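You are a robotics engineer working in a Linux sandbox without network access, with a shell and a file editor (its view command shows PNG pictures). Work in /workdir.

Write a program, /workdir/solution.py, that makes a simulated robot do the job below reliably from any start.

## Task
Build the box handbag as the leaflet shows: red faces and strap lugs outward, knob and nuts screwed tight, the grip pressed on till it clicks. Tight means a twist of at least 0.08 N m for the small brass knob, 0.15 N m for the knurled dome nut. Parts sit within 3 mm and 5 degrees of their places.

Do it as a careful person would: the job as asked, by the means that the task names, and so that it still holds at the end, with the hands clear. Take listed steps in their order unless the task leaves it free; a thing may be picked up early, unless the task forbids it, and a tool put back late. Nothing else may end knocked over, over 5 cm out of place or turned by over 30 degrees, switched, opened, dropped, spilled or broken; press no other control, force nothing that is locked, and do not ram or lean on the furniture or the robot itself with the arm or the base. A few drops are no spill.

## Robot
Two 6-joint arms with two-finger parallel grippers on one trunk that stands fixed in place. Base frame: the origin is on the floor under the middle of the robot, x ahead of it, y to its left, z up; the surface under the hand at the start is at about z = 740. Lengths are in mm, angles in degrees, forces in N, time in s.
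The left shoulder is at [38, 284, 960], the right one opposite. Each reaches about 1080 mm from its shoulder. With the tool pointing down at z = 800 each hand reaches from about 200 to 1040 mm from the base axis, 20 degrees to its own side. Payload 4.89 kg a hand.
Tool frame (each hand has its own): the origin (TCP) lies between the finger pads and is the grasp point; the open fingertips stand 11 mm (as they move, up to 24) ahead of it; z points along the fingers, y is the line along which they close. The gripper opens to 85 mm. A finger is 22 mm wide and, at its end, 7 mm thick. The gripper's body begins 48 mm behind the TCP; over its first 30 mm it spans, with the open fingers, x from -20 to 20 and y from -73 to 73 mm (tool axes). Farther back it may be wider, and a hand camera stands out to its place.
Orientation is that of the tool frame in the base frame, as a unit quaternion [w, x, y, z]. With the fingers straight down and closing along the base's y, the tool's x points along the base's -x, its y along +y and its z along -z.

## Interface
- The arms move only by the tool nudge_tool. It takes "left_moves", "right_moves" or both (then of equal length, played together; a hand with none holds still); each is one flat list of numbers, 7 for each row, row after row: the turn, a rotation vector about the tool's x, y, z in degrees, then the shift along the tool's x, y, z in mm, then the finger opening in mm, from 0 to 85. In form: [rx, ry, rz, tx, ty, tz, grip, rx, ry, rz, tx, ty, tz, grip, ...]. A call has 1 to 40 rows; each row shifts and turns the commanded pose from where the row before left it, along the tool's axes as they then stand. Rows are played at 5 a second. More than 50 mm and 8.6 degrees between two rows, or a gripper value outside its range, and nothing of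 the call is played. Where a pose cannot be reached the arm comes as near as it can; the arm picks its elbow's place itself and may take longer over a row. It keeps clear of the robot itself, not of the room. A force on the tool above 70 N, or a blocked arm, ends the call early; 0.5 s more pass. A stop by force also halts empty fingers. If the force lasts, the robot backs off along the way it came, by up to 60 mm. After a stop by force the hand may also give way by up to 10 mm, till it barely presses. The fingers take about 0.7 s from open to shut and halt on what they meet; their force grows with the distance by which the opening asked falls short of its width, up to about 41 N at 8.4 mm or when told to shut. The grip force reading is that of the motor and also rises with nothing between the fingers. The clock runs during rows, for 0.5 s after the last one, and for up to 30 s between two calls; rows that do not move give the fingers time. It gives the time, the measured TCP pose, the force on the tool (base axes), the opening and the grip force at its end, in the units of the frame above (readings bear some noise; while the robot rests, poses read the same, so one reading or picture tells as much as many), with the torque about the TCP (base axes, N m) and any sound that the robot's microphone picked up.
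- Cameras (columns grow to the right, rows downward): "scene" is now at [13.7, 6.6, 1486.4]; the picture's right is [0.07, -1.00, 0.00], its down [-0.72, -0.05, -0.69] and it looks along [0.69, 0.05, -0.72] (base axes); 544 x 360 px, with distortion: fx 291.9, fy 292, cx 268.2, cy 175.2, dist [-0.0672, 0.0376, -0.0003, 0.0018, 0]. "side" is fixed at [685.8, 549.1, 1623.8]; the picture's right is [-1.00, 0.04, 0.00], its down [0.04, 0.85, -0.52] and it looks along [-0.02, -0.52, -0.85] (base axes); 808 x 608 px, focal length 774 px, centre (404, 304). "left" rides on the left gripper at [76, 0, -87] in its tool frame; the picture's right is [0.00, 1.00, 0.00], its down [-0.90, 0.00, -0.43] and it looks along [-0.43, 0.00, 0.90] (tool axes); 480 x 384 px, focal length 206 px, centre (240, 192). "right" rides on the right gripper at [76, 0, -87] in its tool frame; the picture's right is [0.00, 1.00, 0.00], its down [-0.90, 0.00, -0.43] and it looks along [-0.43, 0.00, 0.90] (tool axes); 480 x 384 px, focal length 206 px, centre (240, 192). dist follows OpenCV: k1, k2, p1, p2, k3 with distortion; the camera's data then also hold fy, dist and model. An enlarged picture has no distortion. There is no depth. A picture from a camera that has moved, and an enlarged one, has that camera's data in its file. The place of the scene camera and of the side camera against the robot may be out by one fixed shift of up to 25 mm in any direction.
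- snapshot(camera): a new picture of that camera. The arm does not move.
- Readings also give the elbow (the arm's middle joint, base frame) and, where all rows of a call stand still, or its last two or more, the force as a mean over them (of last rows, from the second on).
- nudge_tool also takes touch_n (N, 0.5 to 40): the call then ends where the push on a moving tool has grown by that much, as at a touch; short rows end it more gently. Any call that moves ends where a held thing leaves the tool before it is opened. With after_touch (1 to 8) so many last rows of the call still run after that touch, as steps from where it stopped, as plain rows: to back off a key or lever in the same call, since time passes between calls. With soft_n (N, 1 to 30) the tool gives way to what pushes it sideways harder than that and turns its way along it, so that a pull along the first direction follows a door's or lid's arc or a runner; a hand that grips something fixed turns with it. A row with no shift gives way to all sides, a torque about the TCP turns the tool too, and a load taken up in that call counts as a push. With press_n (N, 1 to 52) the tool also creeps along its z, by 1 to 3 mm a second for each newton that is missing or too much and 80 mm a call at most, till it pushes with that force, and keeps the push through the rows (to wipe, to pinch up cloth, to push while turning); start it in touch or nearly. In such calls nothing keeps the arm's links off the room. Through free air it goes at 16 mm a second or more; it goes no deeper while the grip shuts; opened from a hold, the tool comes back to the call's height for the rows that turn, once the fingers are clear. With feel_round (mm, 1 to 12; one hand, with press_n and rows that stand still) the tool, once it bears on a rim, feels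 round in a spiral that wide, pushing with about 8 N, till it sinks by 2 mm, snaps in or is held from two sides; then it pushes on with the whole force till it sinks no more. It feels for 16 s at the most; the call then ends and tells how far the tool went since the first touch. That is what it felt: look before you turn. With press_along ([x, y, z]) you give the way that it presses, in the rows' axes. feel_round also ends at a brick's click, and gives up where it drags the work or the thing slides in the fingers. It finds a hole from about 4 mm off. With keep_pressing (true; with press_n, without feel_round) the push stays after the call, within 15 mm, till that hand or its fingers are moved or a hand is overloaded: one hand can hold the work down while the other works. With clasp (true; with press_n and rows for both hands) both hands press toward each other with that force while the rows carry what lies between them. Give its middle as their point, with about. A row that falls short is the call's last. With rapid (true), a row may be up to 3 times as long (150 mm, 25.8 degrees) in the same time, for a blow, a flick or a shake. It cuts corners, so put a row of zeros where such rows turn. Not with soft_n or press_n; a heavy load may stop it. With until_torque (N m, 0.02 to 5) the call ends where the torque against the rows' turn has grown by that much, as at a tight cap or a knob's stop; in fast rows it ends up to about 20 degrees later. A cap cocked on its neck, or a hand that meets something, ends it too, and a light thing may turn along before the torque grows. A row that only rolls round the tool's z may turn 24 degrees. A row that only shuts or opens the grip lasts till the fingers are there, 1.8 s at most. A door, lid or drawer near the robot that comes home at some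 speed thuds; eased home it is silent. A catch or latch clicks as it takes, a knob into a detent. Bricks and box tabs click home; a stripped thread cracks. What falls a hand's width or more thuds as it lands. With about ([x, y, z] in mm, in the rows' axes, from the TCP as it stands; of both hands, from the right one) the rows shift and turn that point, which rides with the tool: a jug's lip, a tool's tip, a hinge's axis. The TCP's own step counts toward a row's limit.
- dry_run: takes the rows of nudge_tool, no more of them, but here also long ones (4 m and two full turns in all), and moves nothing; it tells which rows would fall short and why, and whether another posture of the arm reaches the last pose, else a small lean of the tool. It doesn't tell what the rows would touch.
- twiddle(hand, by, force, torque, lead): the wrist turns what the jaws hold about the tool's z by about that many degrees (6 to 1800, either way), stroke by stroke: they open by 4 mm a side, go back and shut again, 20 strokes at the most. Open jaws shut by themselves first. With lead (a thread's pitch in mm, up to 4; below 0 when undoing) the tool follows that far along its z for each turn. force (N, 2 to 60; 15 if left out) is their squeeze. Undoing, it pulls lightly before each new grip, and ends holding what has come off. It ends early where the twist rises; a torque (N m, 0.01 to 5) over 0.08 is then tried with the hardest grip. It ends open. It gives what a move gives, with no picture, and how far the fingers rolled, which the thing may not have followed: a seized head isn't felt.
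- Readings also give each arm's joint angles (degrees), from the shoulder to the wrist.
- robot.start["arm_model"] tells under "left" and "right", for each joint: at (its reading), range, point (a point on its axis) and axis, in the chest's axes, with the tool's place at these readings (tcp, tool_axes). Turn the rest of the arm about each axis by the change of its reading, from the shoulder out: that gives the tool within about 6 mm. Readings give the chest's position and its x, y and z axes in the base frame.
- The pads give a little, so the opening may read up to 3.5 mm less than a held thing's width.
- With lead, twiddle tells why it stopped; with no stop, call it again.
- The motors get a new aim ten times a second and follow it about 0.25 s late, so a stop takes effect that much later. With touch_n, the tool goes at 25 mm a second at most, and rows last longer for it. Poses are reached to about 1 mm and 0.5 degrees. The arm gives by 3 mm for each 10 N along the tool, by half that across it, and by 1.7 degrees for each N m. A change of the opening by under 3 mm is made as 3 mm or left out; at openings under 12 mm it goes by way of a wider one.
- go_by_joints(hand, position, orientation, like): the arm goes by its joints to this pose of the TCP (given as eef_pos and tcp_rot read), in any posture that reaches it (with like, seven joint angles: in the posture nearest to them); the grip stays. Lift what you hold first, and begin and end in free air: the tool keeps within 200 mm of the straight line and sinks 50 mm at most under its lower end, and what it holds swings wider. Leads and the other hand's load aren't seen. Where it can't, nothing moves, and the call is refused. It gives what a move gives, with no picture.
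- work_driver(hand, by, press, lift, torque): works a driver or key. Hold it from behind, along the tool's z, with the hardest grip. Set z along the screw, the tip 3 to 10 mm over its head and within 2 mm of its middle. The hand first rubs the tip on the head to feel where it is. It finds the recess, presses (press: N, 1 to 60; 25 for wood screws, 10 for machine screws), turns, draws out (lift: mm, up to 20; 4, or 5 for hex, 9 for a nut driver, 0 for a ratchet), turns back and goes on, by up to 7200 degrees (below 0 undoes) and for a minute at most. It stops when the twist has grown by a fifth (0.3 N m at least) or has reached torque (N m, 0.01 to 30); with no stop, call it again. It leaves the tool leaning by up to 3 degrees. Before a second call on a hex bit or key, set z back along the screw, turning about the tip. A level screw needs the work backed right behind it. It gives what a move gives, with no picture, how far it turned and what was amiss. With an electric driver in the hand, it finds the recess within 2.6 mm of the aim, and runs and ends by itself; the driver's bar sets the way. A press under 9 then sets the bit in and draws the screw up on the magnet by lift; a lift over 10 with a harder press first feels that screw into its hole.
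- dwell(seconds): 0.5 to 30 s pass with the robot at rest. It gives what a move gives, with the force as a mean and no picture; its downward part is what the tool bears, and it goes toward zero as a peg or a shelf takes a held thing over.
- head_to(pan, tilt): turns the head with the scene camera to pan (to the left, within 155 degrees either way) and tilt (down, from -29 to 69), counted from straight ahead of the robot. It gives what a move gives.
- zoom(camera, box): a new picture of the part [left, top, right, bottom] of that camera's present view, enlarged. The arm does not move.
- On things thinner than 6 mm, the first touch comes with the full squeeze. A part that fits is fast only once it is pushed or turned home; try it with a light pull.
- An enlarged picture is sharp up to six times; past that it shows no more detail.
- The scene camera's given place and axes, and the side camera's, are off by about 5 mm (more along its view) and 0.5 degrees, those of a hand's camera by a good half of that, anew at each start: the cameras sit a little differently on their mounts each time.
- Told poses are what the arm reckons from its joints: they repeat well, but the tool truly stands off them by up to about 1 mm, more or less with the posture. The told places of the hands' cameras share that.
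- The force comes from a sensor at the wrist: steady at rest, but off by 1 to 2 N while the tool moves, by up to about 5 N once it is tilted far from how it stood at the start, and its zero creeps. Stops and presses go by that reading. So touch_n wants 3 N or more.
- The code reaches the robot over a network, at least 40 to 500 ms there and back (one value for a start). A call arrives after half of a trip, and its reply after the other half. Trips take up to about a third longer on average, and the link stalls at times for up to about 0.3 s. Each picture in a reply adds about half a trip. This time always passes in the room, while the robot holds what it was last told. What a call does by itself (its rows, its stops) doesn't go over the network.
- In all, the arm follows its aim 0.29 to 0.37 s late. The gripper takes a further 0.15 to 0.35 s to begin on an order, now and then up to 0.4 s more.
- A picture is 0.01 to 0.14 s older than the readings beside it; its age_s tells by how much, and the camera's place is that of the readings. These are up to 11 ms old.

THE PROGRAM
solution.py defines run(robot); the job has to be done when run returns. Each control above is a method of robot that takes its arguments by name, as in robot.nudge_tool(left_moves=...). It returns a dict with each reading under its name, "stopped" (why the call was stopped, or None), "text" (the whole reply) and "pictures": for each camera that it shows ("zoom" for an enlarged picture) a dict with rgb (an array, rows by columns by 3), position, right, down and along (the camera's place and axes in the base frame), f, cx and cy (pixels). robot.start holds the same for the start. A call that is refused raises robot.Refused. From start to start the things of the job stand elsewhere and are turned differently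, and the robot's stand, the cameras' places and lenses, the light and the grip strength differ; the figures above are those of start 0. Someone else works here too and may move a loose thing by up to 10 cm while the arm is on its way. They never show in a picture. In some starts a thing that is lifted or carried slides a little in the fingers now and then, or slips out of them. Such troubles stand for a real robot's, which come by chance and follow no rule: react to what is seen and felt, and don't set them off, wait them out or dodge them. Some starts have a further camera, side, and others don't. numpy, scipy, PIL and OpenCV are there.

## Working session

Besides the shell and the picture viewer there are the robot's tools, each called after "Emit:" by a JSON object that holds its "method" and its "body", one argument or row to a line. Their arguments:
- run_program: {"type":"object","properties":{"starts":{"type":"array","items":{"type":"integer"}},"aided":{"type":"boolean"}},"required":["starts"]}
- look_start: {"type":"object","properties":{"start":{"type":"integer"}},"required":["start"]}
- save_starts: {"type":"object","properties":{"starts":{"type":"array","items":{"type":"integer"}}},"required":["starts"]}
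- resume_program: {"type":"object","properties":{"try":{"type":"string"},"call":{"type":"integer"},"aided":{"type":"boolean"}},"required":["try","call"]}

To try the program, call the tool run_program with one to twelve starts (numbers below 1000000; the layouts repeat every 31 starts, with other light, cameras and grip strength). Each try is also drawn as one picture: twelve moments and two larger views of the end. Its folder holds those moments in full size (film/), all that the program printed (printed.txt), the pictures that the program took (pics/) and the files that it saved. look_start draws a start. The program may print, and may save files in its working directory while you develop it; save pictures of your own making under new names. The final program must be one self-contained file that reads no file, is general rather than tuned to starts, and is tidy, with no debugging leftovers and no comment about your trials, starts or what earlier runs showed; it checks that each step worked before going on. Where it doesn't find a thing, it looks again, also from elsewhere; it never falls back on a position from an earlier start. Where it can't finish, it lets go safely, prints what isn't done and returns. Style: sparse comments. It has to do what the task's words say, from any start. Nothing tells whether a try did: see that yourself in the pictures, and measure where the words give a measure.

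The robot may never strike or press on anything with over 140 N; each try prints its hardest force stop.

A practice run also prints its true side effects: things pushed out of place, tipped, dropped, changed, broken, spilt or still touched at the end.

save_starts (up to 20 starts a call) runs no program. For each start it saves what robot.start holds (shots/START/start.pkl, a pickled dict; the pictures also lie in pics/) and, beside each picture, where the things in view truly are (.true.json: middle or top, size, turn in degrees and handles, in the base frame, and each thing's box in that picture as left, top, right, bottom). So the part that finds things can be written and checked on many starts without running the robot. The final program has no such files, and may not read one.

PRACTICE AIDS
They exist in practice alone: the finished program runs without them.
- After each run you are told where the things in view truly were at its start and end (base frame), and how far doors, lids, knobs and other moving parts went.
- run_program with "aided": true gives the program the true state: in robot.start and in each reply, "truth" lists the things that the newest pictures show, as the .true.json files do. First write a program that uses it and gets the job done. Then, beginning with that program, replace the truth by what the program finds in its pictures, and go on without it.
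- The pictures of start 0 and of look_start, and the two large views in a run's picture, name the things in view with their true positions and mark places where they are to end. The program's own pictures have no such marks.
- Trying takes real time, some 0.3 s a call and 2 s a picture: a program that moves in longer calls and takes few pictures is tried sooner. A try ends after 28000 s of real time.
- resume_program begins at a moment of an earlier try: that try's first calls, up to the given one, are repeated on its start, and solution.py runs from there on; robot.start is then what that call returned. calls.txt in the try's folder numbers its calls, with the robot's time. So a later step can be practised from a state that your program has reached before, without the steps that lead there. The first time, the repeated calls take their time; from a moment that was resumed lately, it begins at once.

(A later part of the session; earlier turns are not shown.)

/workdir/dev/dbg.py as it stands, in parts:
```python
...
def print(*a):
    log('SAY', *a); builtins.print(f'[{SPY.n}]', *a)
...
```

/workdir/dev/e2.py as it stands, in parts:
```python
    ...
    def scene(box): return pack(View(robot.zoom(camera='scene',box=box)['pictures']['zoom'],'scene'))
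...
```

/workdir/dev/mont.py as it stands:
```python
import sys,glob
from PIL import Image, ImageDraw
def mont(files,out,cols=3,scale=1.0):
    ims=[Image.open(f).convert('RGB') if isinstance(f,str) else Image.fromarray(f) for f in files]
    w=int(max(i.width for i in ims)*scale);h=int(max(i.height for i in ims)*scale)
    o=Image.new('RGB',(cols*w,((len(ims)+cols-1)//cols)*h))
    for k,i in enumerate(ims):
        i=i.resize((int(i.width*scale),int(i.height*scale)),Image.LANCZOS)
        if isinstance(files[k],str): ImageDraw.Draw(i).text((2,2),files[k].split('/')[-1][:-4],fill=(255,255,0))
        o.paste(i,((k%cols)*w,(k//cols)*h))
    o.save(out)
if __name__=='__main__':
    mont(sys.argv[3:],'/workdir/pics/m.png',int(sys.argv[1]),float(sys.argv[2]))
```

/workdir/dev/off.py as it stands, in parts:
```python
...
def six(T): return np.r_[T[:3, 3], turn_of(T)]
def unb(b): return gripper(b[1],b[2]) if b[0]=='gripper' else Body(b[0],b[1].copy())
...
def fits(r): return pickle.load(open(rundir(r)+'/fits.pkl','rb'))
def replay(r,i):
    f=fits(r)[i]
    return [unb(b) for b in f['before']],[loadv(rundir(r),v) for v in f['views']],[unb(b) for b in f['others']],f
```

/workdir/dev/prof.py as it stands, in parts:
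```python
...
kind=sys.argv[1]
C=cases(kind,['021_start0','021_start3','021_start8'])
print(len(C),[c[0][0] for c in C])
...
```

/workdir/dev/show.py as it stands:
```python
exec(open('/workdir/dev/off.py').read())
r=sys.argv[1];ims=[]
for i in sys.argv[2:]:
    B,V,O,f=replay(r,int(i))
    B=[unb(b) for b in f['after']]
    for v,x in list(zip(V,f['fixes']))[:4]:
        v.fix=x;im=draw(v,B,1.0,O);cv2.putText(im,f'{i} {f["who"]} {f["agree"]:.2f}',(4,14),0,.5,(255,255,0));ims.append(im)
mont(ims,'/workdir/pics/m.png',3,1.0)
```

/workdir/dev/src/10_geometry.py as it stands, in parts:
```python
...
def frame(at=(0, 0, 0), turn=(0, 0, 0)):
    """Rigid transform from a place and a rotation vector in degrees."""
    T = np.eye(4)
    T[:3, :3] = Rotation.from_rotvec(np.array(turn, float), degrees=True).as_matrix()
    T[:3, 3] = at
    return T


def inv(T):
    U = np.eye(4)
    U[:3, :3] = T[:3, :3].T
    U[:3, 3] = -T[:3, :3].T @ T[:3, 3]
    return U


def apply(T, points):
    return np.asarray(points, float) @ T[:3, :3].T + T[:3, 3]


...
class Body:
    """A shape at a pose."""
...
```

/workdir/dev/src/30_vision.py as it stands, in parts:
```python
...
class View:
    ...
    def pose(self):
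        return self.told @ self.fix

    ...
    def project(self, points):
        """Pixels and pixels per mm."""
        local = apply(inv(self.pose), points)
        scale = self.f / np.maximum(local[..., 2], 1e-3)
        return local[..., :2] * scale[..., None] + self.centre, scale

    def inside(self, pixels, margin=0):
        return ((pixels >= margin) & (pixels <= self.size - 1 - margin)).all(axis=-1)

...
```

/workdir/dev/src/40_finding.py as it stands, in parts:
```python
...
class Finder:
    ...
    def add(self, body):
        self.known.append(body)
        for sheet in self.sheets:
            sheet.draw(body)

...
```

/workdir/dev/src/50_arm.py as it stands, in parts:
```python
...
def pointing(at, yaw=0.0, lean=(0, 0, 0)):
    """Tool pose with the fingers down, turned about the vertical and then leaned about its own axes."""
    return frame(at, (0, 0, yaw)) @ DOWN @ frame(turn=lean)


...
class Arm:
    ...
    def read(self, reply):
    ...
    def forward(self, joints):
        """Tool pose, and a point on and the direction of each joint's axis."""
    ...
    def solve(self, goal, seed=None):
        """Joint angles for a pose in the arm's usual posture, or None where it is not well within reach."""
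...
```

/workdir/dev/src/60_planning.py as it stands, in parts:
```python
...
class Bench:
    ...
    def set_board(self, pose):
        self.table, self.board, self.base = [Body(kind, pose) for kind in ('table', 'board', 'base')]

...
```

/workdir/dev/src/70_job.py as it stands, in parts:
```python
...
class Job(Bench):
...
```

```bash
cd /workdir; export OMP_NUM_THREADS=1 OPENBLAS_NUM_THREADS=1; sed -n '/^\[573 1062\] STEP/,$p' runs/021_start8/log.txt | cut -c1-330 | grep -v "FIT.*inspect"; python3 dev/show.py 021_start8 220 224
```

```text
[573 1062] STEP knob
[573 1062] DO take left knob [   0.    0.   27.   69. -166.    0.] 26.8
[574 1083]   nudge l 21  [548.5, 169.0, 885.2] F [-0.4, 0.4, 0.5] T [-0.06, -0.06, 0.03] w 27.2 j 148.2 
[576 1086]   nudge l 5  [640.3, 148.0, 840.6] F [-0.7, 0.4, -0.2] T [-0.05, -0.1, 0.02] w 27.2 j 148.1 
[577 1086] inspect True TRUTH [([640.0, 148.0, 757.0], -100.0, 0)]
[578 1089]   nudge l 3  [640.2, 148.3, 805.9] F [-0.5, 0.1, -0.1] T [0.0, -0.08, 0.02] w 27.2 j 148.0 
[579 1092]   nudge l 9 {'touch_n': 5} [641.0, 147.8, 776.4] F [0.4, -0.8, 2.7] T [-0.06, -0.15, 0.08] w 27.2 j 148.1 
[580 1094]   nudge l 3  [640.1, 148.5, 776.2] F [0.4, -1.3, 2.4] T [0.01, -0.12, 0.04] w 18.1 j 148.1 
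[581 1094] FIT220 measure_hold knob 0.0 moved [ 0.  0. -0.  0.  0. -0.] mid [639.16 149.47 756.99] tilt 0
[581 1094] measure_hold 0.0 hold [ 0.09  0.01  0.43 -0.   -0.47  0.  ]
[582 1097]   nudge l 5  [639.0, 149.8, 806.0] F [-0.2, -0.1, -1.0] T [0.01, -0.03, 0.0] w 18.1 j 148.0 
[582 1097] DO mount left knob [   0.    0.  112.   -0.   -0. -150.]
[583 1104]   nudge l 26  [763.7, 38.0, 916.1] F [-0.2, -0.1, -0.4] T [0.02, -0.03, 0.02] w 18.1 j 4.6 
[584 1104] FIT222 sight top 0.93 moved [-1.3   0.65 -0.    0.    0.   -0.  ] mid [717.85  49.97 859.  ] tilt 0
[585 1104] FIT223 from_afar tips 0.77 moved [ 0.  0. -0.  0. -0. -0.] mid [717.52  50.16 880.5 ] tilt 0
[586 1104] FIT224 measure_hold knob 0.74 moved [ 0.8  -0.04  0.   -0.   -0.    0.  ] mid [762.87  37.72 897.09] tilt 0
[586 1104] measure_hold 0.79 hold [ 0.21  0.03  1.92 -0.08 -2.59  0.01]
[587 1109]   nudge l 6  [718.3, 50.1, 910.4] F [-0.1, 0.1, -0.2] T [0.0, -0.02, 0.02] w 18.1 j 4.3 
[588 1111]   nudge l 3 {'touch_n': 6} [718.9, 50.0, 900.1] F [-0.4, 0.3, 0.0] T [-0.03, -0.06, 0.02] w 18.1 j 4.3 
[589 1114]   nudge l 8 {'touch_n': 6} [718.9, 50.0, 892.0] F [0.5, 0.6, 0.5] T [-0.05, -0.07, 0.04] w 18.1 j 4.4 stopped in row 8 (left hand): the force on the tool changed by as much as was asked; the commanded pose now lies on the row's line, as far along as the tool got
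[589 1114] lower 2.32
[590 1116]   nudge l 7 {'press_n': 3} [718.4, 50.0, 891.4] F [-0.1, -0.7, 2.8] T [-0.18, -0.17, -0.05] w 17.2 j 59.4 
[591 1120]   nudge l 13 {'press_n': 4} [718.4, 50.9, 890.7] F [-0.3, 0.5, 4.9] T [0.1, -0.2, 0.03] w 17.2 j -50.4 
[592 1124]   nudge l 3  [718.3, 51.0, 890.7] F [-0.4, -0.2, -0.1] T [0.03, -0.07, 0.02] w 26.5 j -50.4 
[593 1126]   nudge l 8  [718.2, 50.0, 888.8] F [0.0, 0.1, 0.1] T [-0.01, -0.02, 0.02] w 26.5 j 59.6 
[594 1190]   twidd l 0 {'by': 1080, 'force': 15, 'torque': 0.12, 'lead': 0.8} [719.8, 48.4, 893.0] F [-0.8, 0.3, -0.2] T [-0.02, -0.11, 0.02] w 27.6 j -120.9 fingers rolled: 1080.0 strokes: 7
[595 1193]   nudge l 12  [718.4, 49.9, 890.8] F [0.3, 0.5, 0.2] T [-0.06, 0.03, 0.03] w 27.6 j 59.2 
[596 1267]   twidd l 0 {'by': 1080, 'force': 15, 'torque': 0.12, 'lead': 0.8} [719.3, 48.8, 900.3] F [-0.6, 0.2, 0.2] T [0.0, -0.08, 0.02] w 0.0 j -10.5 fingers rolled: 952.0 strokes: 7 stopped: the grip shut on nothing
[596 1267] SAY row 1 steps farther than a row can; nothing moved
[597 1273]   nudge l 18  [379.2, 470.8, 1099.3] F [0.0, 0.1, -0.3] T [0.01, -0.01, 0.02] w 26.0 j -33.7 
[597 1273] SAY Not done: knob, lug, lug, collar, collar, handle, nut, nut, grip
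```

View /workdir/pics/m.png

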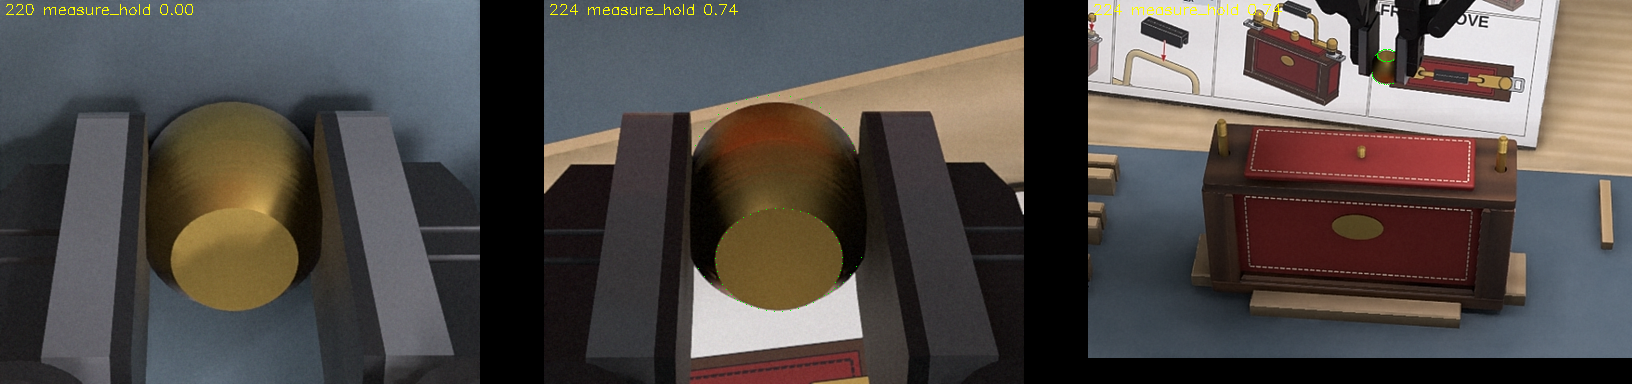

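```bash
cd /workdir; for s in 0 3; do awk '/DO mount .* knob/{p=1} /seated/{p=0} p' runs/021_start$s/log.txt | grep -v FIT | sed -n '/lower/,$p' | cut -c1-250; done;  awk '/DO mount .* nut/{c++; p=(c==2)} /seated/{p=0} p' runs/021_start0/log.txt | grep -v FIT | sed -n '/lower/,$p' | cut -c1-220 | sed 's/{.by.*}//' | awk 'NR<12 || NR>38'
```

```text
[391 732] lower 3.5
[392 735]   nudge r 7 {'press_n': 3} [769.1, 1.1, 890.8] F [0.9, 0.4, 2.3] T [-0.06, 0.06, -0.1] w 18.0 j -48.8 
[393 738]   nudge r 13 {'press_n': 4} [768.8, 1.6, 890.5] F [0.5, 0.1, 4.7] T [-0.02, 0.09, 0.02] w 18.0 j 61.1 
[394 741]   nudge r 3  [768.8, 1.6, 890.6] F [0.1, 0.4, -0.2] T [-0.05, 0.01, -0.01] w 26.0 j 61.1 
[395 743]   nudge r 8  [768.7, 0.8, 886.6] F [0.0, 0.5, -0.4] T [-0.05, -0.01, -0.01] w 26.0 j -48.8 
[396 810]   twidd r 0 {'by': 1080, 'force': 15, 'torque': 0.12, 'lead': 0.8} [770.0, 0.0, 885.1] F [0.2, 0.3, -0.7] T [-0.03, 0.03, -0.01] w 26.8 j 130.9 fingers rolled: 1080.0 strokes: 7
[397 814]   nudge r 12  [768.5, 1.2, 889.2] F [0.4, 0.5, -0.8] T [-0.04, 0.06, -0.02] w 26.8 j -48.5 
[398 887]   twidd r 0 {'by': 1080, 'force': 15, 'torque': 0.12, 'lead': 0.8} [769.1, 1.3, 887.9] F [0.3, 0.8, -0.9] T [-0.11, 0.04, -0.03] w 27.2 j -27.8 fingers rolled: 965.0 strokes: 8 stopped: the twist at the wrist rose to the torque asked for
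[399 889]   nudge r 4  [769.0, 1.0, 889.5] F [0.8, 0.5, -1.0] T [-0.08, 0.11, -0.03] w 27.2 j 6.0 
[400 891]   nudge r 7  [769.0, 1.1, 948.7] F [0.5, 0.6, -1.1] T [-0.08, 0.06, -0.03] w 27.2 j 6.0 
[401 893]   nudge r 5  [809.3, 1.0, 939.8] F [0.3, 0.5, -0.8] T [-0.06, 0.06, -0.01] w 27.2 j 20.6 
[319 669] lower 3.8
[320 672]   nudge l 7 {'press_n': 3} [720.2, 50.4, 890.1] F [-0.2, 0.7, 2.2] T [0.03, 0.05, -0.01] w 17.7 j 60.2 
[321 676]   nudge l 13 {'press_n': 4} [719.9, 49.9, 889.8] F [0.0, -1.4, 4.0] T [0.01, 0.12, 0.03] w 17.7 j -49.6 
[322 678]   nudge l 3  [719.9, 49.8, 889.9] F [0.1, 0.1, -0.2] T [0.0, 0.03, 0.01] w 25.5 j -49.6 
[323 681]   nudge l 8  [720.1, 49.9, 886.3] F [0.5, -0.4, -0.9] T [0.06, 0.1, 0.0] w 25.5 j 59.4 
[324 746]   twidd l 0 {'by': 1080, 'force': 15, 'torque': 0.12, 'lead': 0.8} [719.7, 49.2, 884.2] F [0.4, -0.1, -0.6] T [0.02, 0.09, 0.01] w 26.1 j -78.8 fingers rolled: 858.0 strokes: 7
[325 749]   nudge l 9  [719.9, 50.0, 888.0] F [0.3, -0.5, -1.5] T [0.07, 0.05, 0.0] w 26.4 j 59.6 
[326 814]   twidd l 0 {'by': 1080, 'force': 15, 'torque': 0.12, 'lead': 0.8} [719.2, 50.2, 887.2] F [0.6, -0.1, -0.9] T [0.04, 0.1, 0.0] w 27.6 j -120.1 fingers rolled: 1080.0 strokes: 7
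[327 818]   nudge l 11  [720.1, 49.9, 888.8] F [0.3, 0.1, -0.9] T [0.0, 0.08, 0.0] w 27.6 j 59.7 
[328 833]   twidd l 0 {'by': 1080, 'force': 15, 'torque': 0.12, 'lead': 0.8} [720.0, 50.0, 888.7] F [0.5, 0.0, -1.0] T [0.02, 0.08, 0.01] w 26.7 j -21.5 fingers rolled: 62.0 strokes: 3 stopped: the twist at the wrist rose to the torque asked for
[329 835]   nudge l 4  [720.3, 49.9, 888.6] F [0.0, -0.3, -1.0] T [0.07, 0.02, 0.0] w 26.7 j 4.6 
[330 838]   nudge l 7  [720.0, 49.9, 948.6] F [0.3, -0.4, -1.5] T [0.05, 0.07, 0.0] w 26.7 j 4.5 
[331 840]   nudge l 4  [760.0, 50.1, 939.5] F [0.1, -0.3, -0.9] T [0.04, 0.03, 0.0] w 26.7 j 18.1 
[752 1492] lower 7.71
[753 1495]   nudge l 7 {'press_n': 3} [769.2, 88.1, 904.3] F [-0.2, -0.4, 1.4] T [-0.11, 0.16, -0.14] w 21.2 j -19.1 
[754 1499]   nudge l 13 {'press_n': 4} [770.1, 87.9, 903.2] F [0.0, 1.1, 3.7] T [-0.18, -0.23, 0.02] w 21.2 j -128.3 
[755 1501]   nudge l 3  [769.0, 87.4, 902.0] F [0.0, 0.1, 1.1] T [0.03, 0.02, 0.01] w 29.2 j -128.2 
[756 1503]   nudge l 8  [769.2, 88.7, 897.9] F [-0.1, 0.2, 0.9] T [0.0, 0.02, 0.01] w 29.2 j -18.6 
[757 1512]   twidd l 0  [770.2, 88.3, 898.2] F [-0.4, 0.1, 1.1] T [0.01, -0.02, 0.0] w 31.5 j -128.2 fingers rolled: 110.0 strokes: 2
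[758 1515]   nudge l 8  [768.9, 88.6, 897.5] F [-0.2, 0.1, 0.7] T [0.02, 0.0, 0.0] w 28.8 j -18.3 
[759 1523]   twidd l 0  [768.8, 88.1, 897.6] F [-0.9, -0.8, 3.3] T [-0.07, 0.08, -0.01] w 32.0 j -128.1 fingers rolled: 110.0 strokes: 2
[760 1526]   nudge l 8  [769.8, 89.4, 897.9] F [-0.3, 0.5, 1.1] T [-0.04, 0.0, 0.01] w 28.8 j -18.2 
[761 1534]   twidd l 0  [769.9, 88.1, 898.2] F [0.2, 0.2, 0.6] T [0.0, 0.07, 0.02] w 31.5 j -127.9 fingers rolled: 110.0 strokes: 2
[762 1537]   nudge l 8  [768.4, 89.1, 897.7] F [-0.1, 0.2, 0.9] T [-0.01, 0.01, 0.01] w 28.5 j -18.2 
[790 1694]   nudge l 8  [769.1, 88.7, 898.1] F [-0.3, 0.3, 1.1] T [-0.04, -0.02, -0.01] w 28.5 j -18.0 
[791 1703]   twidd l 0  [769.2, 88.1, 897.9] F [-1.5, 0.7, 3.1] T [-0.09, 0.03, -0.03] w 31.2 j -128.2 fingers rolled: 110.0 strokes: 2
[792 1705]   nudge l 8  [768.9, 88.1, 898.0] F [-0.1, 0.6, 0.6] T [-0.06, 0.02, 0.01] w 28.5 j -18.0 
[793 1714]   twidd l 0  [769.0, 87.7, 897.8] F [-0.7, 0.3, 0.9] T [-0.03, -0.09, 0.0] w 31.2 j -127.9 fingers rolled: 110.0 strokes: 2
[794 1716]   nudge l 8  [769.7, 88.3, 897.8] F [-0.4, 0.7, 0.5] T [-0.07, -0.03, 0.0] w 28.5 j -18.3 
[795 1730]   twidd l 0  [769.6, 88.1, 898.2] F [-0.5, 0.5, 0.8] T [-0.05, -0.06, 0.01] w 31.2 j -25.6 fingers rolled: 0.0 strokes: 2 stopped: the twist at the wrist ro
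[796 1732]   nudge l 5  [769.3, 88.2, 898.2] F [-0.3, 0.6, 0.9] T [-0.04, -0.02, 0.0] w 28.5 j -73.5 
[797 1735]   nudge l 7  [769.4, 88.0, 958.2] F [-0.3, 0.7, 0.8] T [-0.08, -0.02, -0.01] w 28.5 j -73.5 
[798 1739]   nudge l 15  [809.1, 1.4, 988.9] F [-0.1, 1.0, 0.7] T [-0.11, 0.0, 0.01] w 28.5 j 19.9 
```

```bash
cd /workdir; export OMP_NUM_THREADS=1; ls runs/021_start6/film; cat dev/opt.py | head -40; sed -n 136,139p runs/021_start6/calls.txt | cut -c1-200
```

```text
00_0s.png
01_36s.png
02_82s.png
03_132s.png
04_189s.png
05_275s.png
06_347s.png
07_489s.png
08_683s.png
09_849s.png
10_994s.png
11_1121s.png
exec(open('/workdir/dev/off.py').read())
import time
src=open('/workdir/dev/dbg.py').read()
exec(src[src.index('NAMES ='):src.index('def save')])
class R: pass
def mkjob(s):
    r=R(); r.start=pickle.load(open(f'/workdir/shots/{s}/start.pkl','rb'))
    T={}
    for f in glob.glob(f'/workdir/shots/{s}/pics/*.true.json'):
        d=json.load(open(f)); d=d if isinstance(d,list) else d['things']
        for t in d: T[(t['name'],tuple(t['centre']))]=t
    T=list(T.values())
    job=Job(r)
    d = [t['centre'] for t in T if t['name'] == 'cream divider'][0]
    B = frame((d[0] - 25, d[1] - 250, 749), (0, 0, 90))
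    job.board, job.base = Body('board', B), Body('base', B)
    job.leaflet = Body('leaflet', frame((d[0] - 25 + 205, d[1] - 280, 740)))
    job.loose = [from_truth(t) for t in T if t['name'] in NAMES]
    return job,T
class Fake:
    def __init__(self,start): self.start=start
def execute(job,steps,seat,out):
    for st in steps:
        n=st.func.__name__;a=st.args
        if n=='take': part=a[1];out.append(f'{a[0].name[0]}{angle((part.pose@a[2].pose)[:3,2],-Z):.0f}')
        if n=='hand_over': out.append('H')
        if n=='put_down': part.pose=a[1];out.append('P:'+part.kind)
        if n=='mount': seat.pose=a[2];job.loose.remove(part);seat.body=part.at(job.place_of(seat))
def fill(job,seat):
    out=[];t=time.time()
    for _ in range(5):
        parts=sorted((p for p in job.loose if p.kind==seat.kind),key=lambda p:gap(p.pose,job.place_of(seat))[0])
        plans=itertools.chain((job.plan(p,seat,job.things(p)) for p in parts if not job.burdens(p)),(job.clear_way(p,seat) for p in parts))
        steps=next(filter(None,plans),None)
        if not steps: out.append('FAIL'+str([(p.middle-job.base.pose[:3,3]).round() for p in parts]));break
        execute(job,steps,seat,out)
        if seat.body: break
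    if not seat.body: seat.body=Body(seat.kind,job.place_of(seat))
    return out,time.time()-t
def one(s):
136 239.9 s zoom
137 247.2 s nudge_tool
138 251.0 s nudge_tool
139 251.5 s zoom
```

View /workdir/runs/021_start6/film.png

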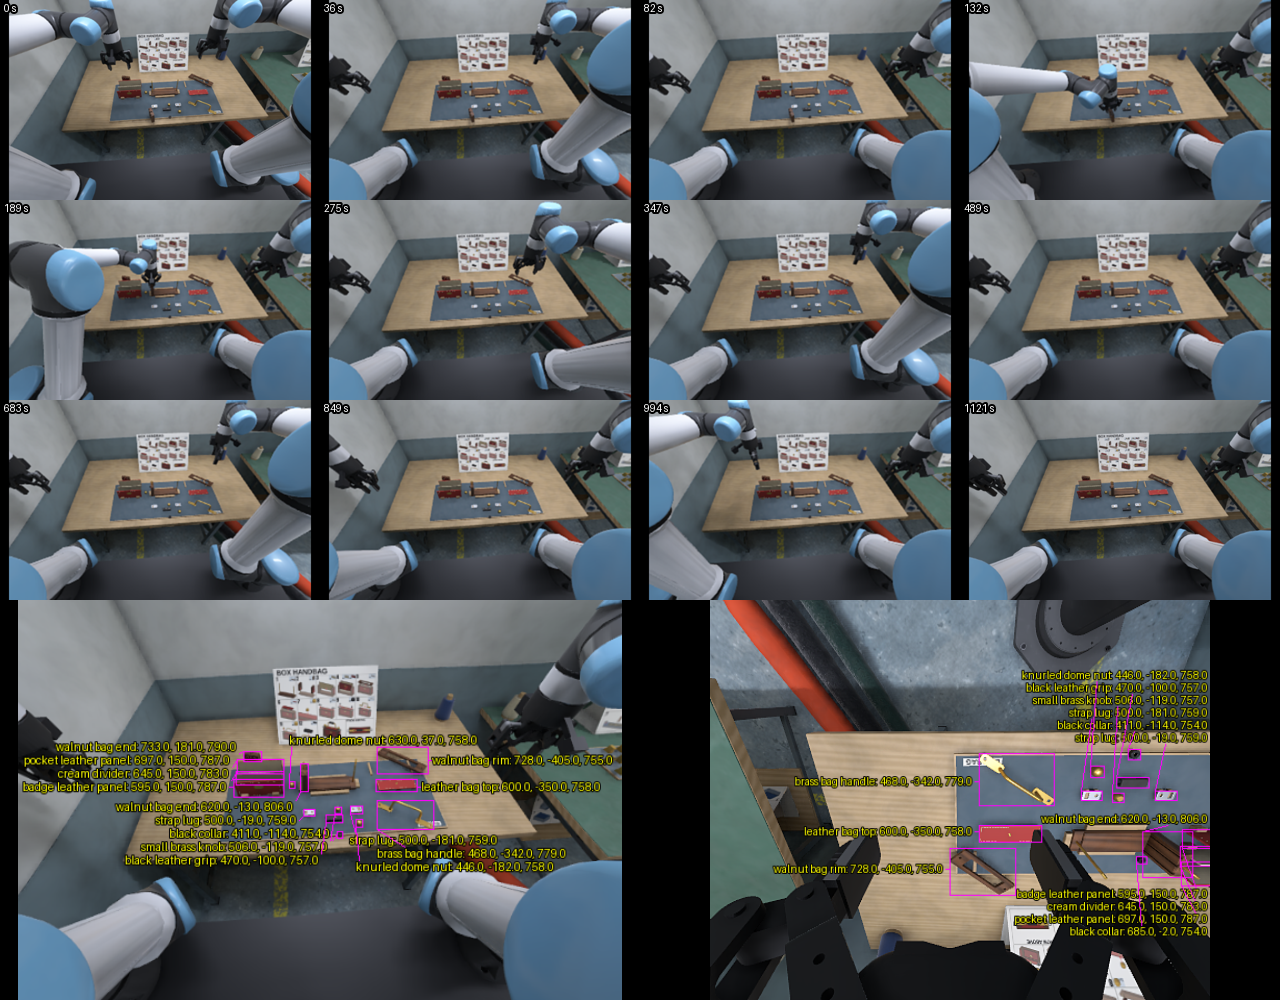

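```bash
cd /workdir; export OMP_NUM_THREADS=1; cat > /tmp/a.py <<'E'
exec(open('/workdir/dev/off.py').read())
class R: pass
r=R(); r.start=pickle.load(open('runs/021_start6/start.pkl','rb'))
S=pickle.load(open('runs/021_start6/states.pkl','rb'))[136]
job=Job(r); job.set_board(S['board']); job.leaflet=Body('leaflet',S['leaflet']); job.loose=[Body(*b) for b in S['loose']]
part=[b for b in job.loose if b.kind=='end'][0]
print(part.middle, 'board',S['board'][:3,3],'leaflet',six(S['leaflet']))
arm=job.arms[0]
tool=part.pose@frame((0,14,2),(35,35,-85))
for T in [tool]+[tool @ frame((x, y, -110)) for x, y in ((-80, 50), (-80, -50), (0, 80), (0, -80), (-80, 0))]:
    j=arm.solve(T); print(T[:3,3].round(),T[:3,2].round(2),j)
    if j is not None: print(arm.forward(j)[1].round().tolist())
for T in (pointing((380,470,1100)),pointing((620,230,1049),60),pointing((680,230,1009),-30),pointing((770,380,1009),-30)):
    j=arm.solve(T);print(arm.forward(j)[1].round().tolist())
print(r.start['pictures'].keys())
E
python3 /tmp/a.py; grep -c "leant" runs/*/log.txt | grep -v ":0"; grep leant runs/021_start6/log.txt | cut -c1-150 | head -4
```

```text
[732.34 181.41 790.  ] board [619.87 -99.84 749.  ] leaflet [ 876.61 -123.64  740.     -0.      0.     -0.62]
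[736. 195. 829.] [-0.19 -0.68 -0.71] [ -5.78  44.82  80.39 104.96  49.17  60.58]
[[60.0, 420.0, 960.0], [74.0, 283.0, 960.0], [359.0, 443.0, 1261.0], [677.0, 476.0, 1035.0], [690.0, 349.0, 1036.0], [764.0, 291.0, 930.0]]
[725. 338. 851.] [-0.19 -0.68 -0.71] [-17.28  41.83  79.92  93.15  53.96  47.2 ]
[[60.0, 420.0, 960.0], [101.0, 288.0, 960.0], [333.0, 498.0, 1277.0], [651.0, 597.0, 1071.0], [689.0, 475.0, 1071.0], [753.0, 434.0, 952.0]]
[821. 310. 851.] [-0.19 -0.68 -0.71] [-13.32  54.13  57.23  85.41  52.14  51.61]
[[60.0, 420.0, 960.0], [92.0, 286.0, 960.0], [397.0, 493.0, 1209.0], [752.0, 577.0, 1066.0], [781.0, 453.0, 1066.0], [849.0, 406.0, 952.0]]
[681. 291. 907.] [-0.19 -0.68 -0.71] [-14.56  32.21  87.73  93.13  52.69  50.2 ]
[[60.0, 420.0, 960.0], [95.0, 286.0, 960.0], [281.0, 470.0, 1320.0], [610.0, 556.0, 1124.0], [641.0, 433.0, 1124.0], [708.0, 388.0, 1008.0]]
[835. 247. 907.] [-0.19 -0.68 -0.71] [-8.75 52.96 51.62 81.99 50.26 56.96]
[[60.0, 420.0, 960.0], [81.0, 284.0, 960.0], [396.0, 465.0, 1216.0], [771.0, 523.0, 1117.0], [790.0, 397.0, 1117.0], [862.0, 343.0, 1008.0]]
[773. 324. 851.] [-0.19 -0.68 -0.71] [-15.18  47.57  69.5   89.85  52.97  49.51]
[[60.0, 420.0, 960.0], [96.0, 287.0, 960.0], [364.0, 495.0, 1247.0], [701.0, 587.0, 1068.0], [734.0, 464.0, 1068.0], [801.0, 420.0, 952.0]]
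[[60.0, 420.0, 960.0], [136.0, 305.0, 960.0], [-101.0, 306.0, 1337.0], [227.0, 521.0, 1342.0], [296.0, 415.0, 1342.0], [380.0, 470.0, 1242.0]]
[[60.0, 420.0, 960.0], [46.0, 283.0, 960.0], [152.0, 404.0, 1375.0], [533.0, 366.0, 1291.0], [520.0, 240.0, 1291.0], [620.0, 230.0, 1191.0]]
[[60.0, 420.0, 960.0], [48.0, 282.0, 960.0], [215.0, 399.0, 1355.0], [592.0, 365.0, 1251.0], [580.0, 239.0, 1251.0], [680.0, 230.0, 1151.0]]
[[60.0, 420.0, 960.0], [78.0, 283.0, 960.0], [273.0, 441.0, 1327.0], [654.0, 492.0, 1251.0], [670.0, 367.0, 1251.0], [770.0, 380.0, 1151.0]]
dict_keys(['scene', 'right', 'left', 'side'])
runs/021_start6/log.txt:18
[137 247]   nudge l 14  [717.0, 287.7, 862.2] F [0.4, 2.2, 1.6] T [-0.17, -0.01, 0.06] w 36.0 j 45.7 the left forearm leant on something, up to 63 N s
[138 251]   nudge l 13  [490.0, 91.0, 1048.6] F [0.0, 0.1, -1.0] T [-0.04, -0.01, 0.01] w 85.2 j 23.1 the left forearm leant on something, up to 14 N 
[176 310]   nudge l 14  [435.3, 435.1, 1060.4] F [0.6, 0.6, -0.9] T [-0.12, 0.09, -0.01] w 36.4 j -14.5 the left forearm leant on something, up to 51 
[215 373]   nudge l 14  [428.7, 450.3, 1066.8] F [0.2, 0.2, 0.0] T [-0.06, 0.02, 0.01] w 36.4 j -18.7 the left forearm leant on something, up to 58 N 
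```

```bash
cd /workdir; cat > /tmp/b.py <<'E'
import sys;sys.path.insert(0,'/workdir/dev')
from mont import mont
import cv2,glob
ims=[cv2.imread(f'/workdir/shots/{s}/pics/'+n)[...,::-1].copy() for s in (6,13,1,5) for n in [sorted(x.split('/')[-1] for x in glob.glob(f'/workdir/shots/{s}/pics/*scene.png'))[0]]]
ims+=[cv2.resize(cv2.imread(f)[...,::-1],(544,409))[:360] for f in sorted(glob.glob('/workdir/shots/*/pics/*side.png'))[:2]]
mont(ims,'/workdir/pics/m.png',2,1.4)
E
python3 /tmp/b.py
```

```text
(no output)
```

View /workdir/pics/m.png

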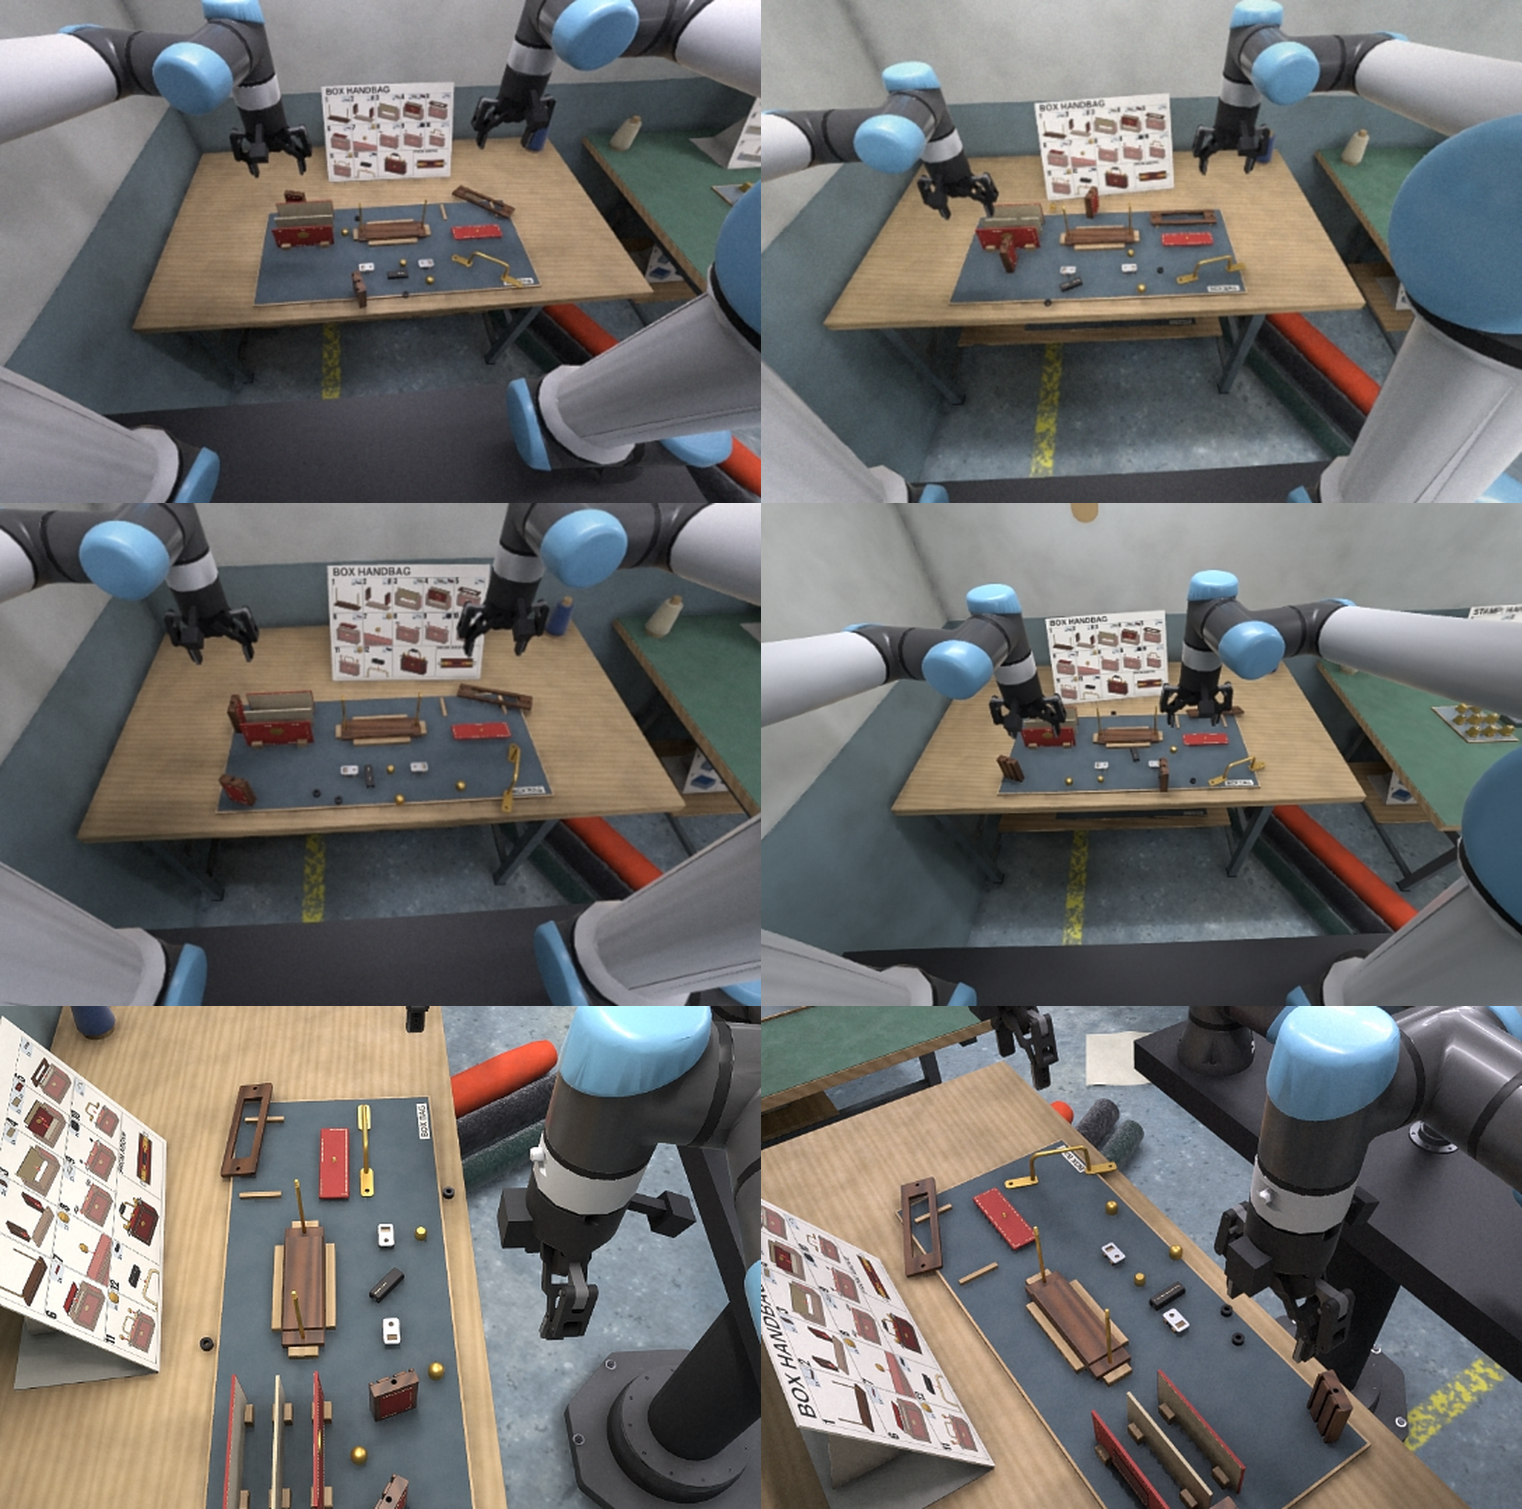

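```bash
cd /workdir; export OMP_NUM_THREADS=1; grep -E "(inspect|seated) (end|True|False)" runs/021_start16/log.txt | cut -c1-170 | sed -n 1,60p | awk 'NR>8 && NR<45'; cat > /tmp/a.py <<'E'
exec(open('/workdir/dev/off.py').read())
F=fits('021_start16');ims=[];seen=set()
for i,f in enumerate(F):
    if f['who'] in('inspect','measure_hold') and f['after'][0][0]=='end' and 104<f['n']<136 and (f['who'],f['n']) not in seen:
        seen.add((f['who'],f['n']))
        B,V,O,_=replay('021_start16',i)
        for v in V: im=v.rgb.copy();cv2.putText(im,f'{i} {f["who"]}',(4,14),0,.5,(255,255,0));ims.append(im)
mont(ims,'/workdir/pics/m.png',3,1.0)
E
python3 /tmp/a.py
```

```text
[104 212] seated True TRUTH [([950.0, 254.0, 750.0], -83.0, 90), ([770.0, 88.0, 806.0], 90.0, 0)]
[108 225] FIT27 inspect end 0.85 moved [-0.26  0.01  0.   -0.   -0.   -0.09] mid [950.48 254.03 750.1 ] tilt 90
[108 225] FIT28 inspect end 0.87 moved [-0.28  0.03  0.   -0.   -0.   -0.1 ] mid [950.46 254.04 750.1 ] tilt 90
[108 225] FIT29 inspect end 0.51 moved [-0.25 -0.05 -0.   -0.   -0.    0.07] mid [950.49 253.97 750.1 ] tilt 90
[108 225] FIT30 inspect end 0.49 moved [-0.3  -0.02 -0.   -0.   -0.    0.02] mid [950.44 253.99 750.1 ] tilt 90
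[108 225] inspect True TRUTH [([950.0, 254.0, 750.0], -83.0, 90), ([770.0, 88.0, 806.0], 90.0, 0)]
[122 260] FIT33 inspect end 0.89 moved [-0.81  1.49  0.97  0.01 -0.07 -0.13] mid [639.84 211.39 760.07] tilt 90
[122 260] FIT34 inspect end 0.87 moved [-0.79  1.46  0.95  0.03 -0.11 -0.14] mid [639.87 211.37 760.05] tilt 90
[122 260] FIT35 inspect end 0.5 moved [-0.54  0.84  0.    0.   -0.   -0.22] mid [640.11 210.75 759.1 ] tilt 90
[122 260] FIT36 inspect end 0.45 moved [ 1.37 -1.21  0.    0.   -0.   -0.06] mid [642.02 208.69 759.1 ] tilt 90
[122 260] inspect True TRUTH [([640.0, 211.0, 759.0], -4.0, 90), ([770.0, 88.0, 806.0], 90.0, 0)]
[136 296] FIT39 inspect end 0.91 moved [ 0.49 -1.25  0.    0.   -0.    0.26] mid [641.15 208.66 790.  ] tilt 0
[136 296] FIT40 inspect end 0.84 moved [ 0.48 -1.14  0.    0.   -0.    0.27] mid [641.13 208.77 790.  ] tilt 180
[136 296] FIT41 inspect end 0.69 moved [ 0.52 -1.52  0.    0.   -0.    0.59] mid [641.17 208.39 790.  ] tilt 180
[136 296] FIT42 inspect end 0.37 moved [-0.16 -2.   -6.4   0.   -0.    0.12] mid [640.5 207.9 783.6] tilt 0
[136 296] inspect True TRUTH [([640.0, 209.0, 790.0], 90.0, 0), ([770.0, 88.0, 806.0], 90.0, 0)]
[183 376] FIT46 inspect end 0.93 moved [ 0.19 -0.14 -0.   -0.   -0.   -0.24] mid [642.22 207.72 790.  ] tilt 0
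[183 376] FIT47 inspect end 0.88 moved [ 0.17 -0.06 -0.   -0.   -0.   -0.26] mid [642.2 207.8 790. ] tilt 180
[183 376] FIT48 inspect end 0.71 moved [ 0.25 -0.45 -0.   -0.   -0.    0.11] mid [642.28 207.41 790.  ] tilt 180
[183 376] FIT49 inspect end 0.56 moved [ 0.26 -0.33 -0.   -0.   -0.    0.39] mid [642.29 207.54 790.  ] tilt 0
[183 376] inspect True TRUTH [([641.0, 208.0, 790.0], 89.0, 0), ([770.0, 88.0, 806.0], 90.0, 0)]
[212 438] FIT58 seated end 0.86 moved [ 0.62 -0.44  0.41  0.04 -0.1  -0.76] mid [772.7  -89.29 806.41] tilt 0
[212 438] FIT59 seated end 0.85 moved [ 0.6  -0.4  -3.57  0.08 -0.06 -0.78] mid [772.67 -89.25 806.43] tilt 0
[212 438] FIT60 seated end 0.86 moved [ 0.57 -0.36 -7.46  0.07 -0.05 -0.79] mid [772.65 -89.21 806.54] tilt 0
[212 438] seated True TRUTH [([772.0, -89.0, 806.0], -90.0, 0), ([769.0, 88.0, 806.0], 91.0, 0)]
[217 448] inspect True TRUTH [([795.0, 250.0, 783.0], -90.0, 0)]
[238 490] seated True TRUTH [([771.0, 0.0, 804.0], -89.0, 0)]
[243 500] inspect False TRUTH [([745.0, 250.0, 787.0], -90.0, 2)]
[248 511] inspect False TRUTH [([745.0, 250.0, 787.0], -90.0, 2)]
[253 523] inspect False TRUTH [([745.0, 250.0, 787.0], -90.0, 2)]
[258 534] inspect False TRUTH [([745.0, 250.0, 787.0], -90.0, 2)]
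[263 545] inspect False TRUTH [([745.0, 250.0, 787.0], -90.0, 2)]
[268 557] inspect False TRUTH [([745.0, 250.0, 787.0], -90.0, 2)]
[273 568] inspect False TRUTH [([745.0, 250.0, 787.0], -90.0, 2)]
[278 579] inspect False TRUTH [([745.0, 250.0, 787.0], -90.0, 2)]
[283 591] inspect False TRUTH [([745.0, 250.0, 787.0], -90.0, 2)]
```

View /workdir/pics/m.png

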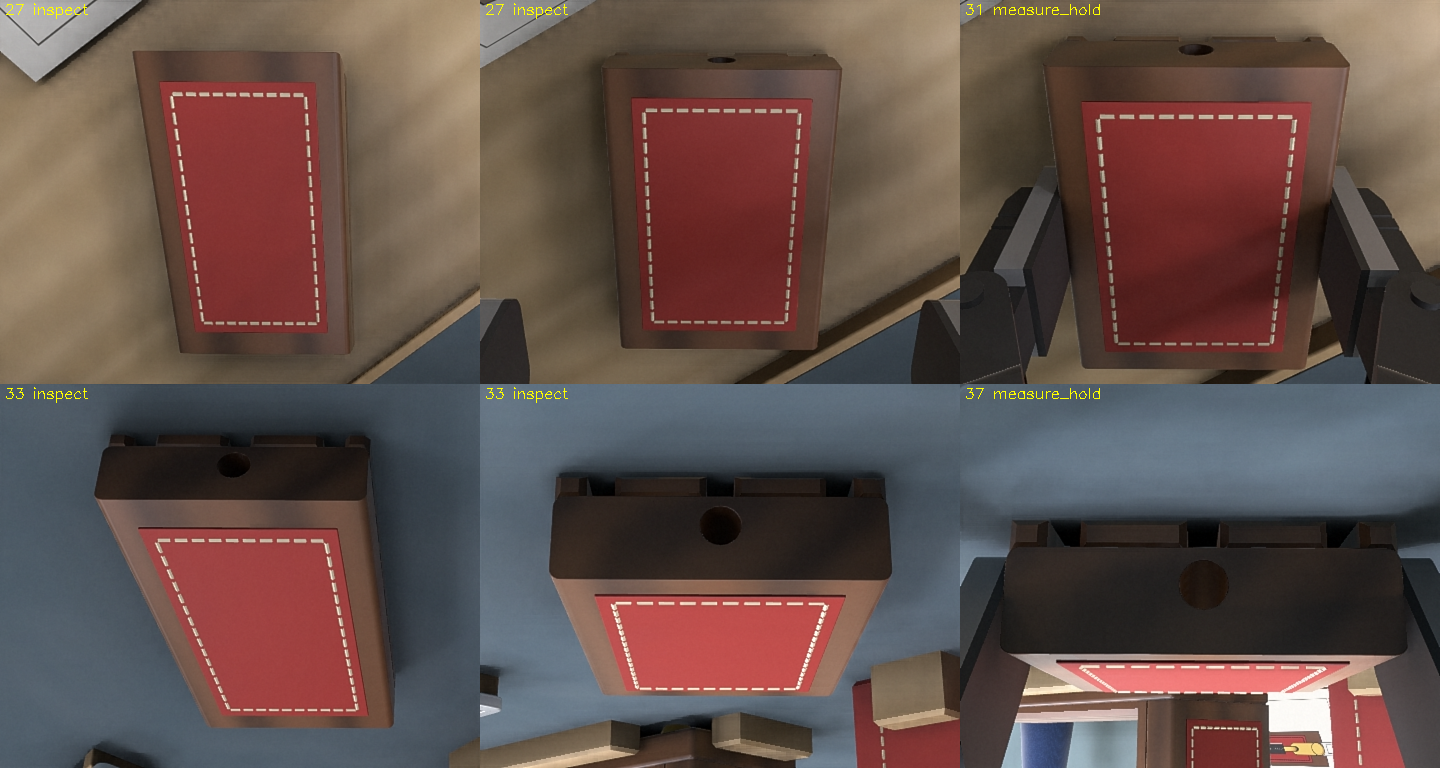

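```bash
cd /workdir; export OMP_NUM_THREADS=1; cat > /tmp/a.py <<'E'
exec(open('/workdir/dev/off.py').read())
ims=[]
for r,i in (('021_start16',31),('021_start16',37)):
    B,V,O,f=replay(r,i);b=unb(f['after'][0]);v=V[0]
    print(apply(inv(b.pose),v.eye))
B,V,O,f=replay('021_start16',31);v=V[0]
ims.append(cv2.resize(v.rgb[20:100,70:410],None,fx=4,fy=4,interpolation=cv2.INTER_CUBIC))
# bottom corners of ribs on standing / held ends
F=fits('021_start0')
for r in ('021_start0','021_start3','021_start2','021_start8','021_start5','021_start10'):
  for i,f in enumerate(fits(r)):
    if f['who']=='inspect' and f['after'][0][0]=='end' and f['agree']>.85:
        B,V,O,_=replay(r,i);b=unb(f['after'][0])
        for v in V:
            e=apply(inv(b.pose),v.eye)
            if e[0]<-40 and b.pose[2,2]>.9 and len(ims)<4:
                p=v.project(apply(b.pose,(-8,0,2)))[0].astype(int)
                if v.inside(p,20):
                    c=v.rgb[max(p[1]-45,0):p[1]+45,max(p[0]-113,0):p[0]+113]; print(r,i,e)
                    ims.append(cv2.resize((c/255.)**.6*255,None,fx=4,fy=4,interpolation=cv2.INTER_CUBIC).clip(0,255).astype(np.uint8))
mont(ims,'/workdir/pics/m.png',1,1.0)
E
python3 /tmp/a.py
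```

```text
[ 98.77  -1.65 115.53]
[ 21.71  -1.56 191.98]
021_start3 11 [-49.21  -7.02 273.81]
021_start10 10 [-79.25  -0.45 233.26]
```

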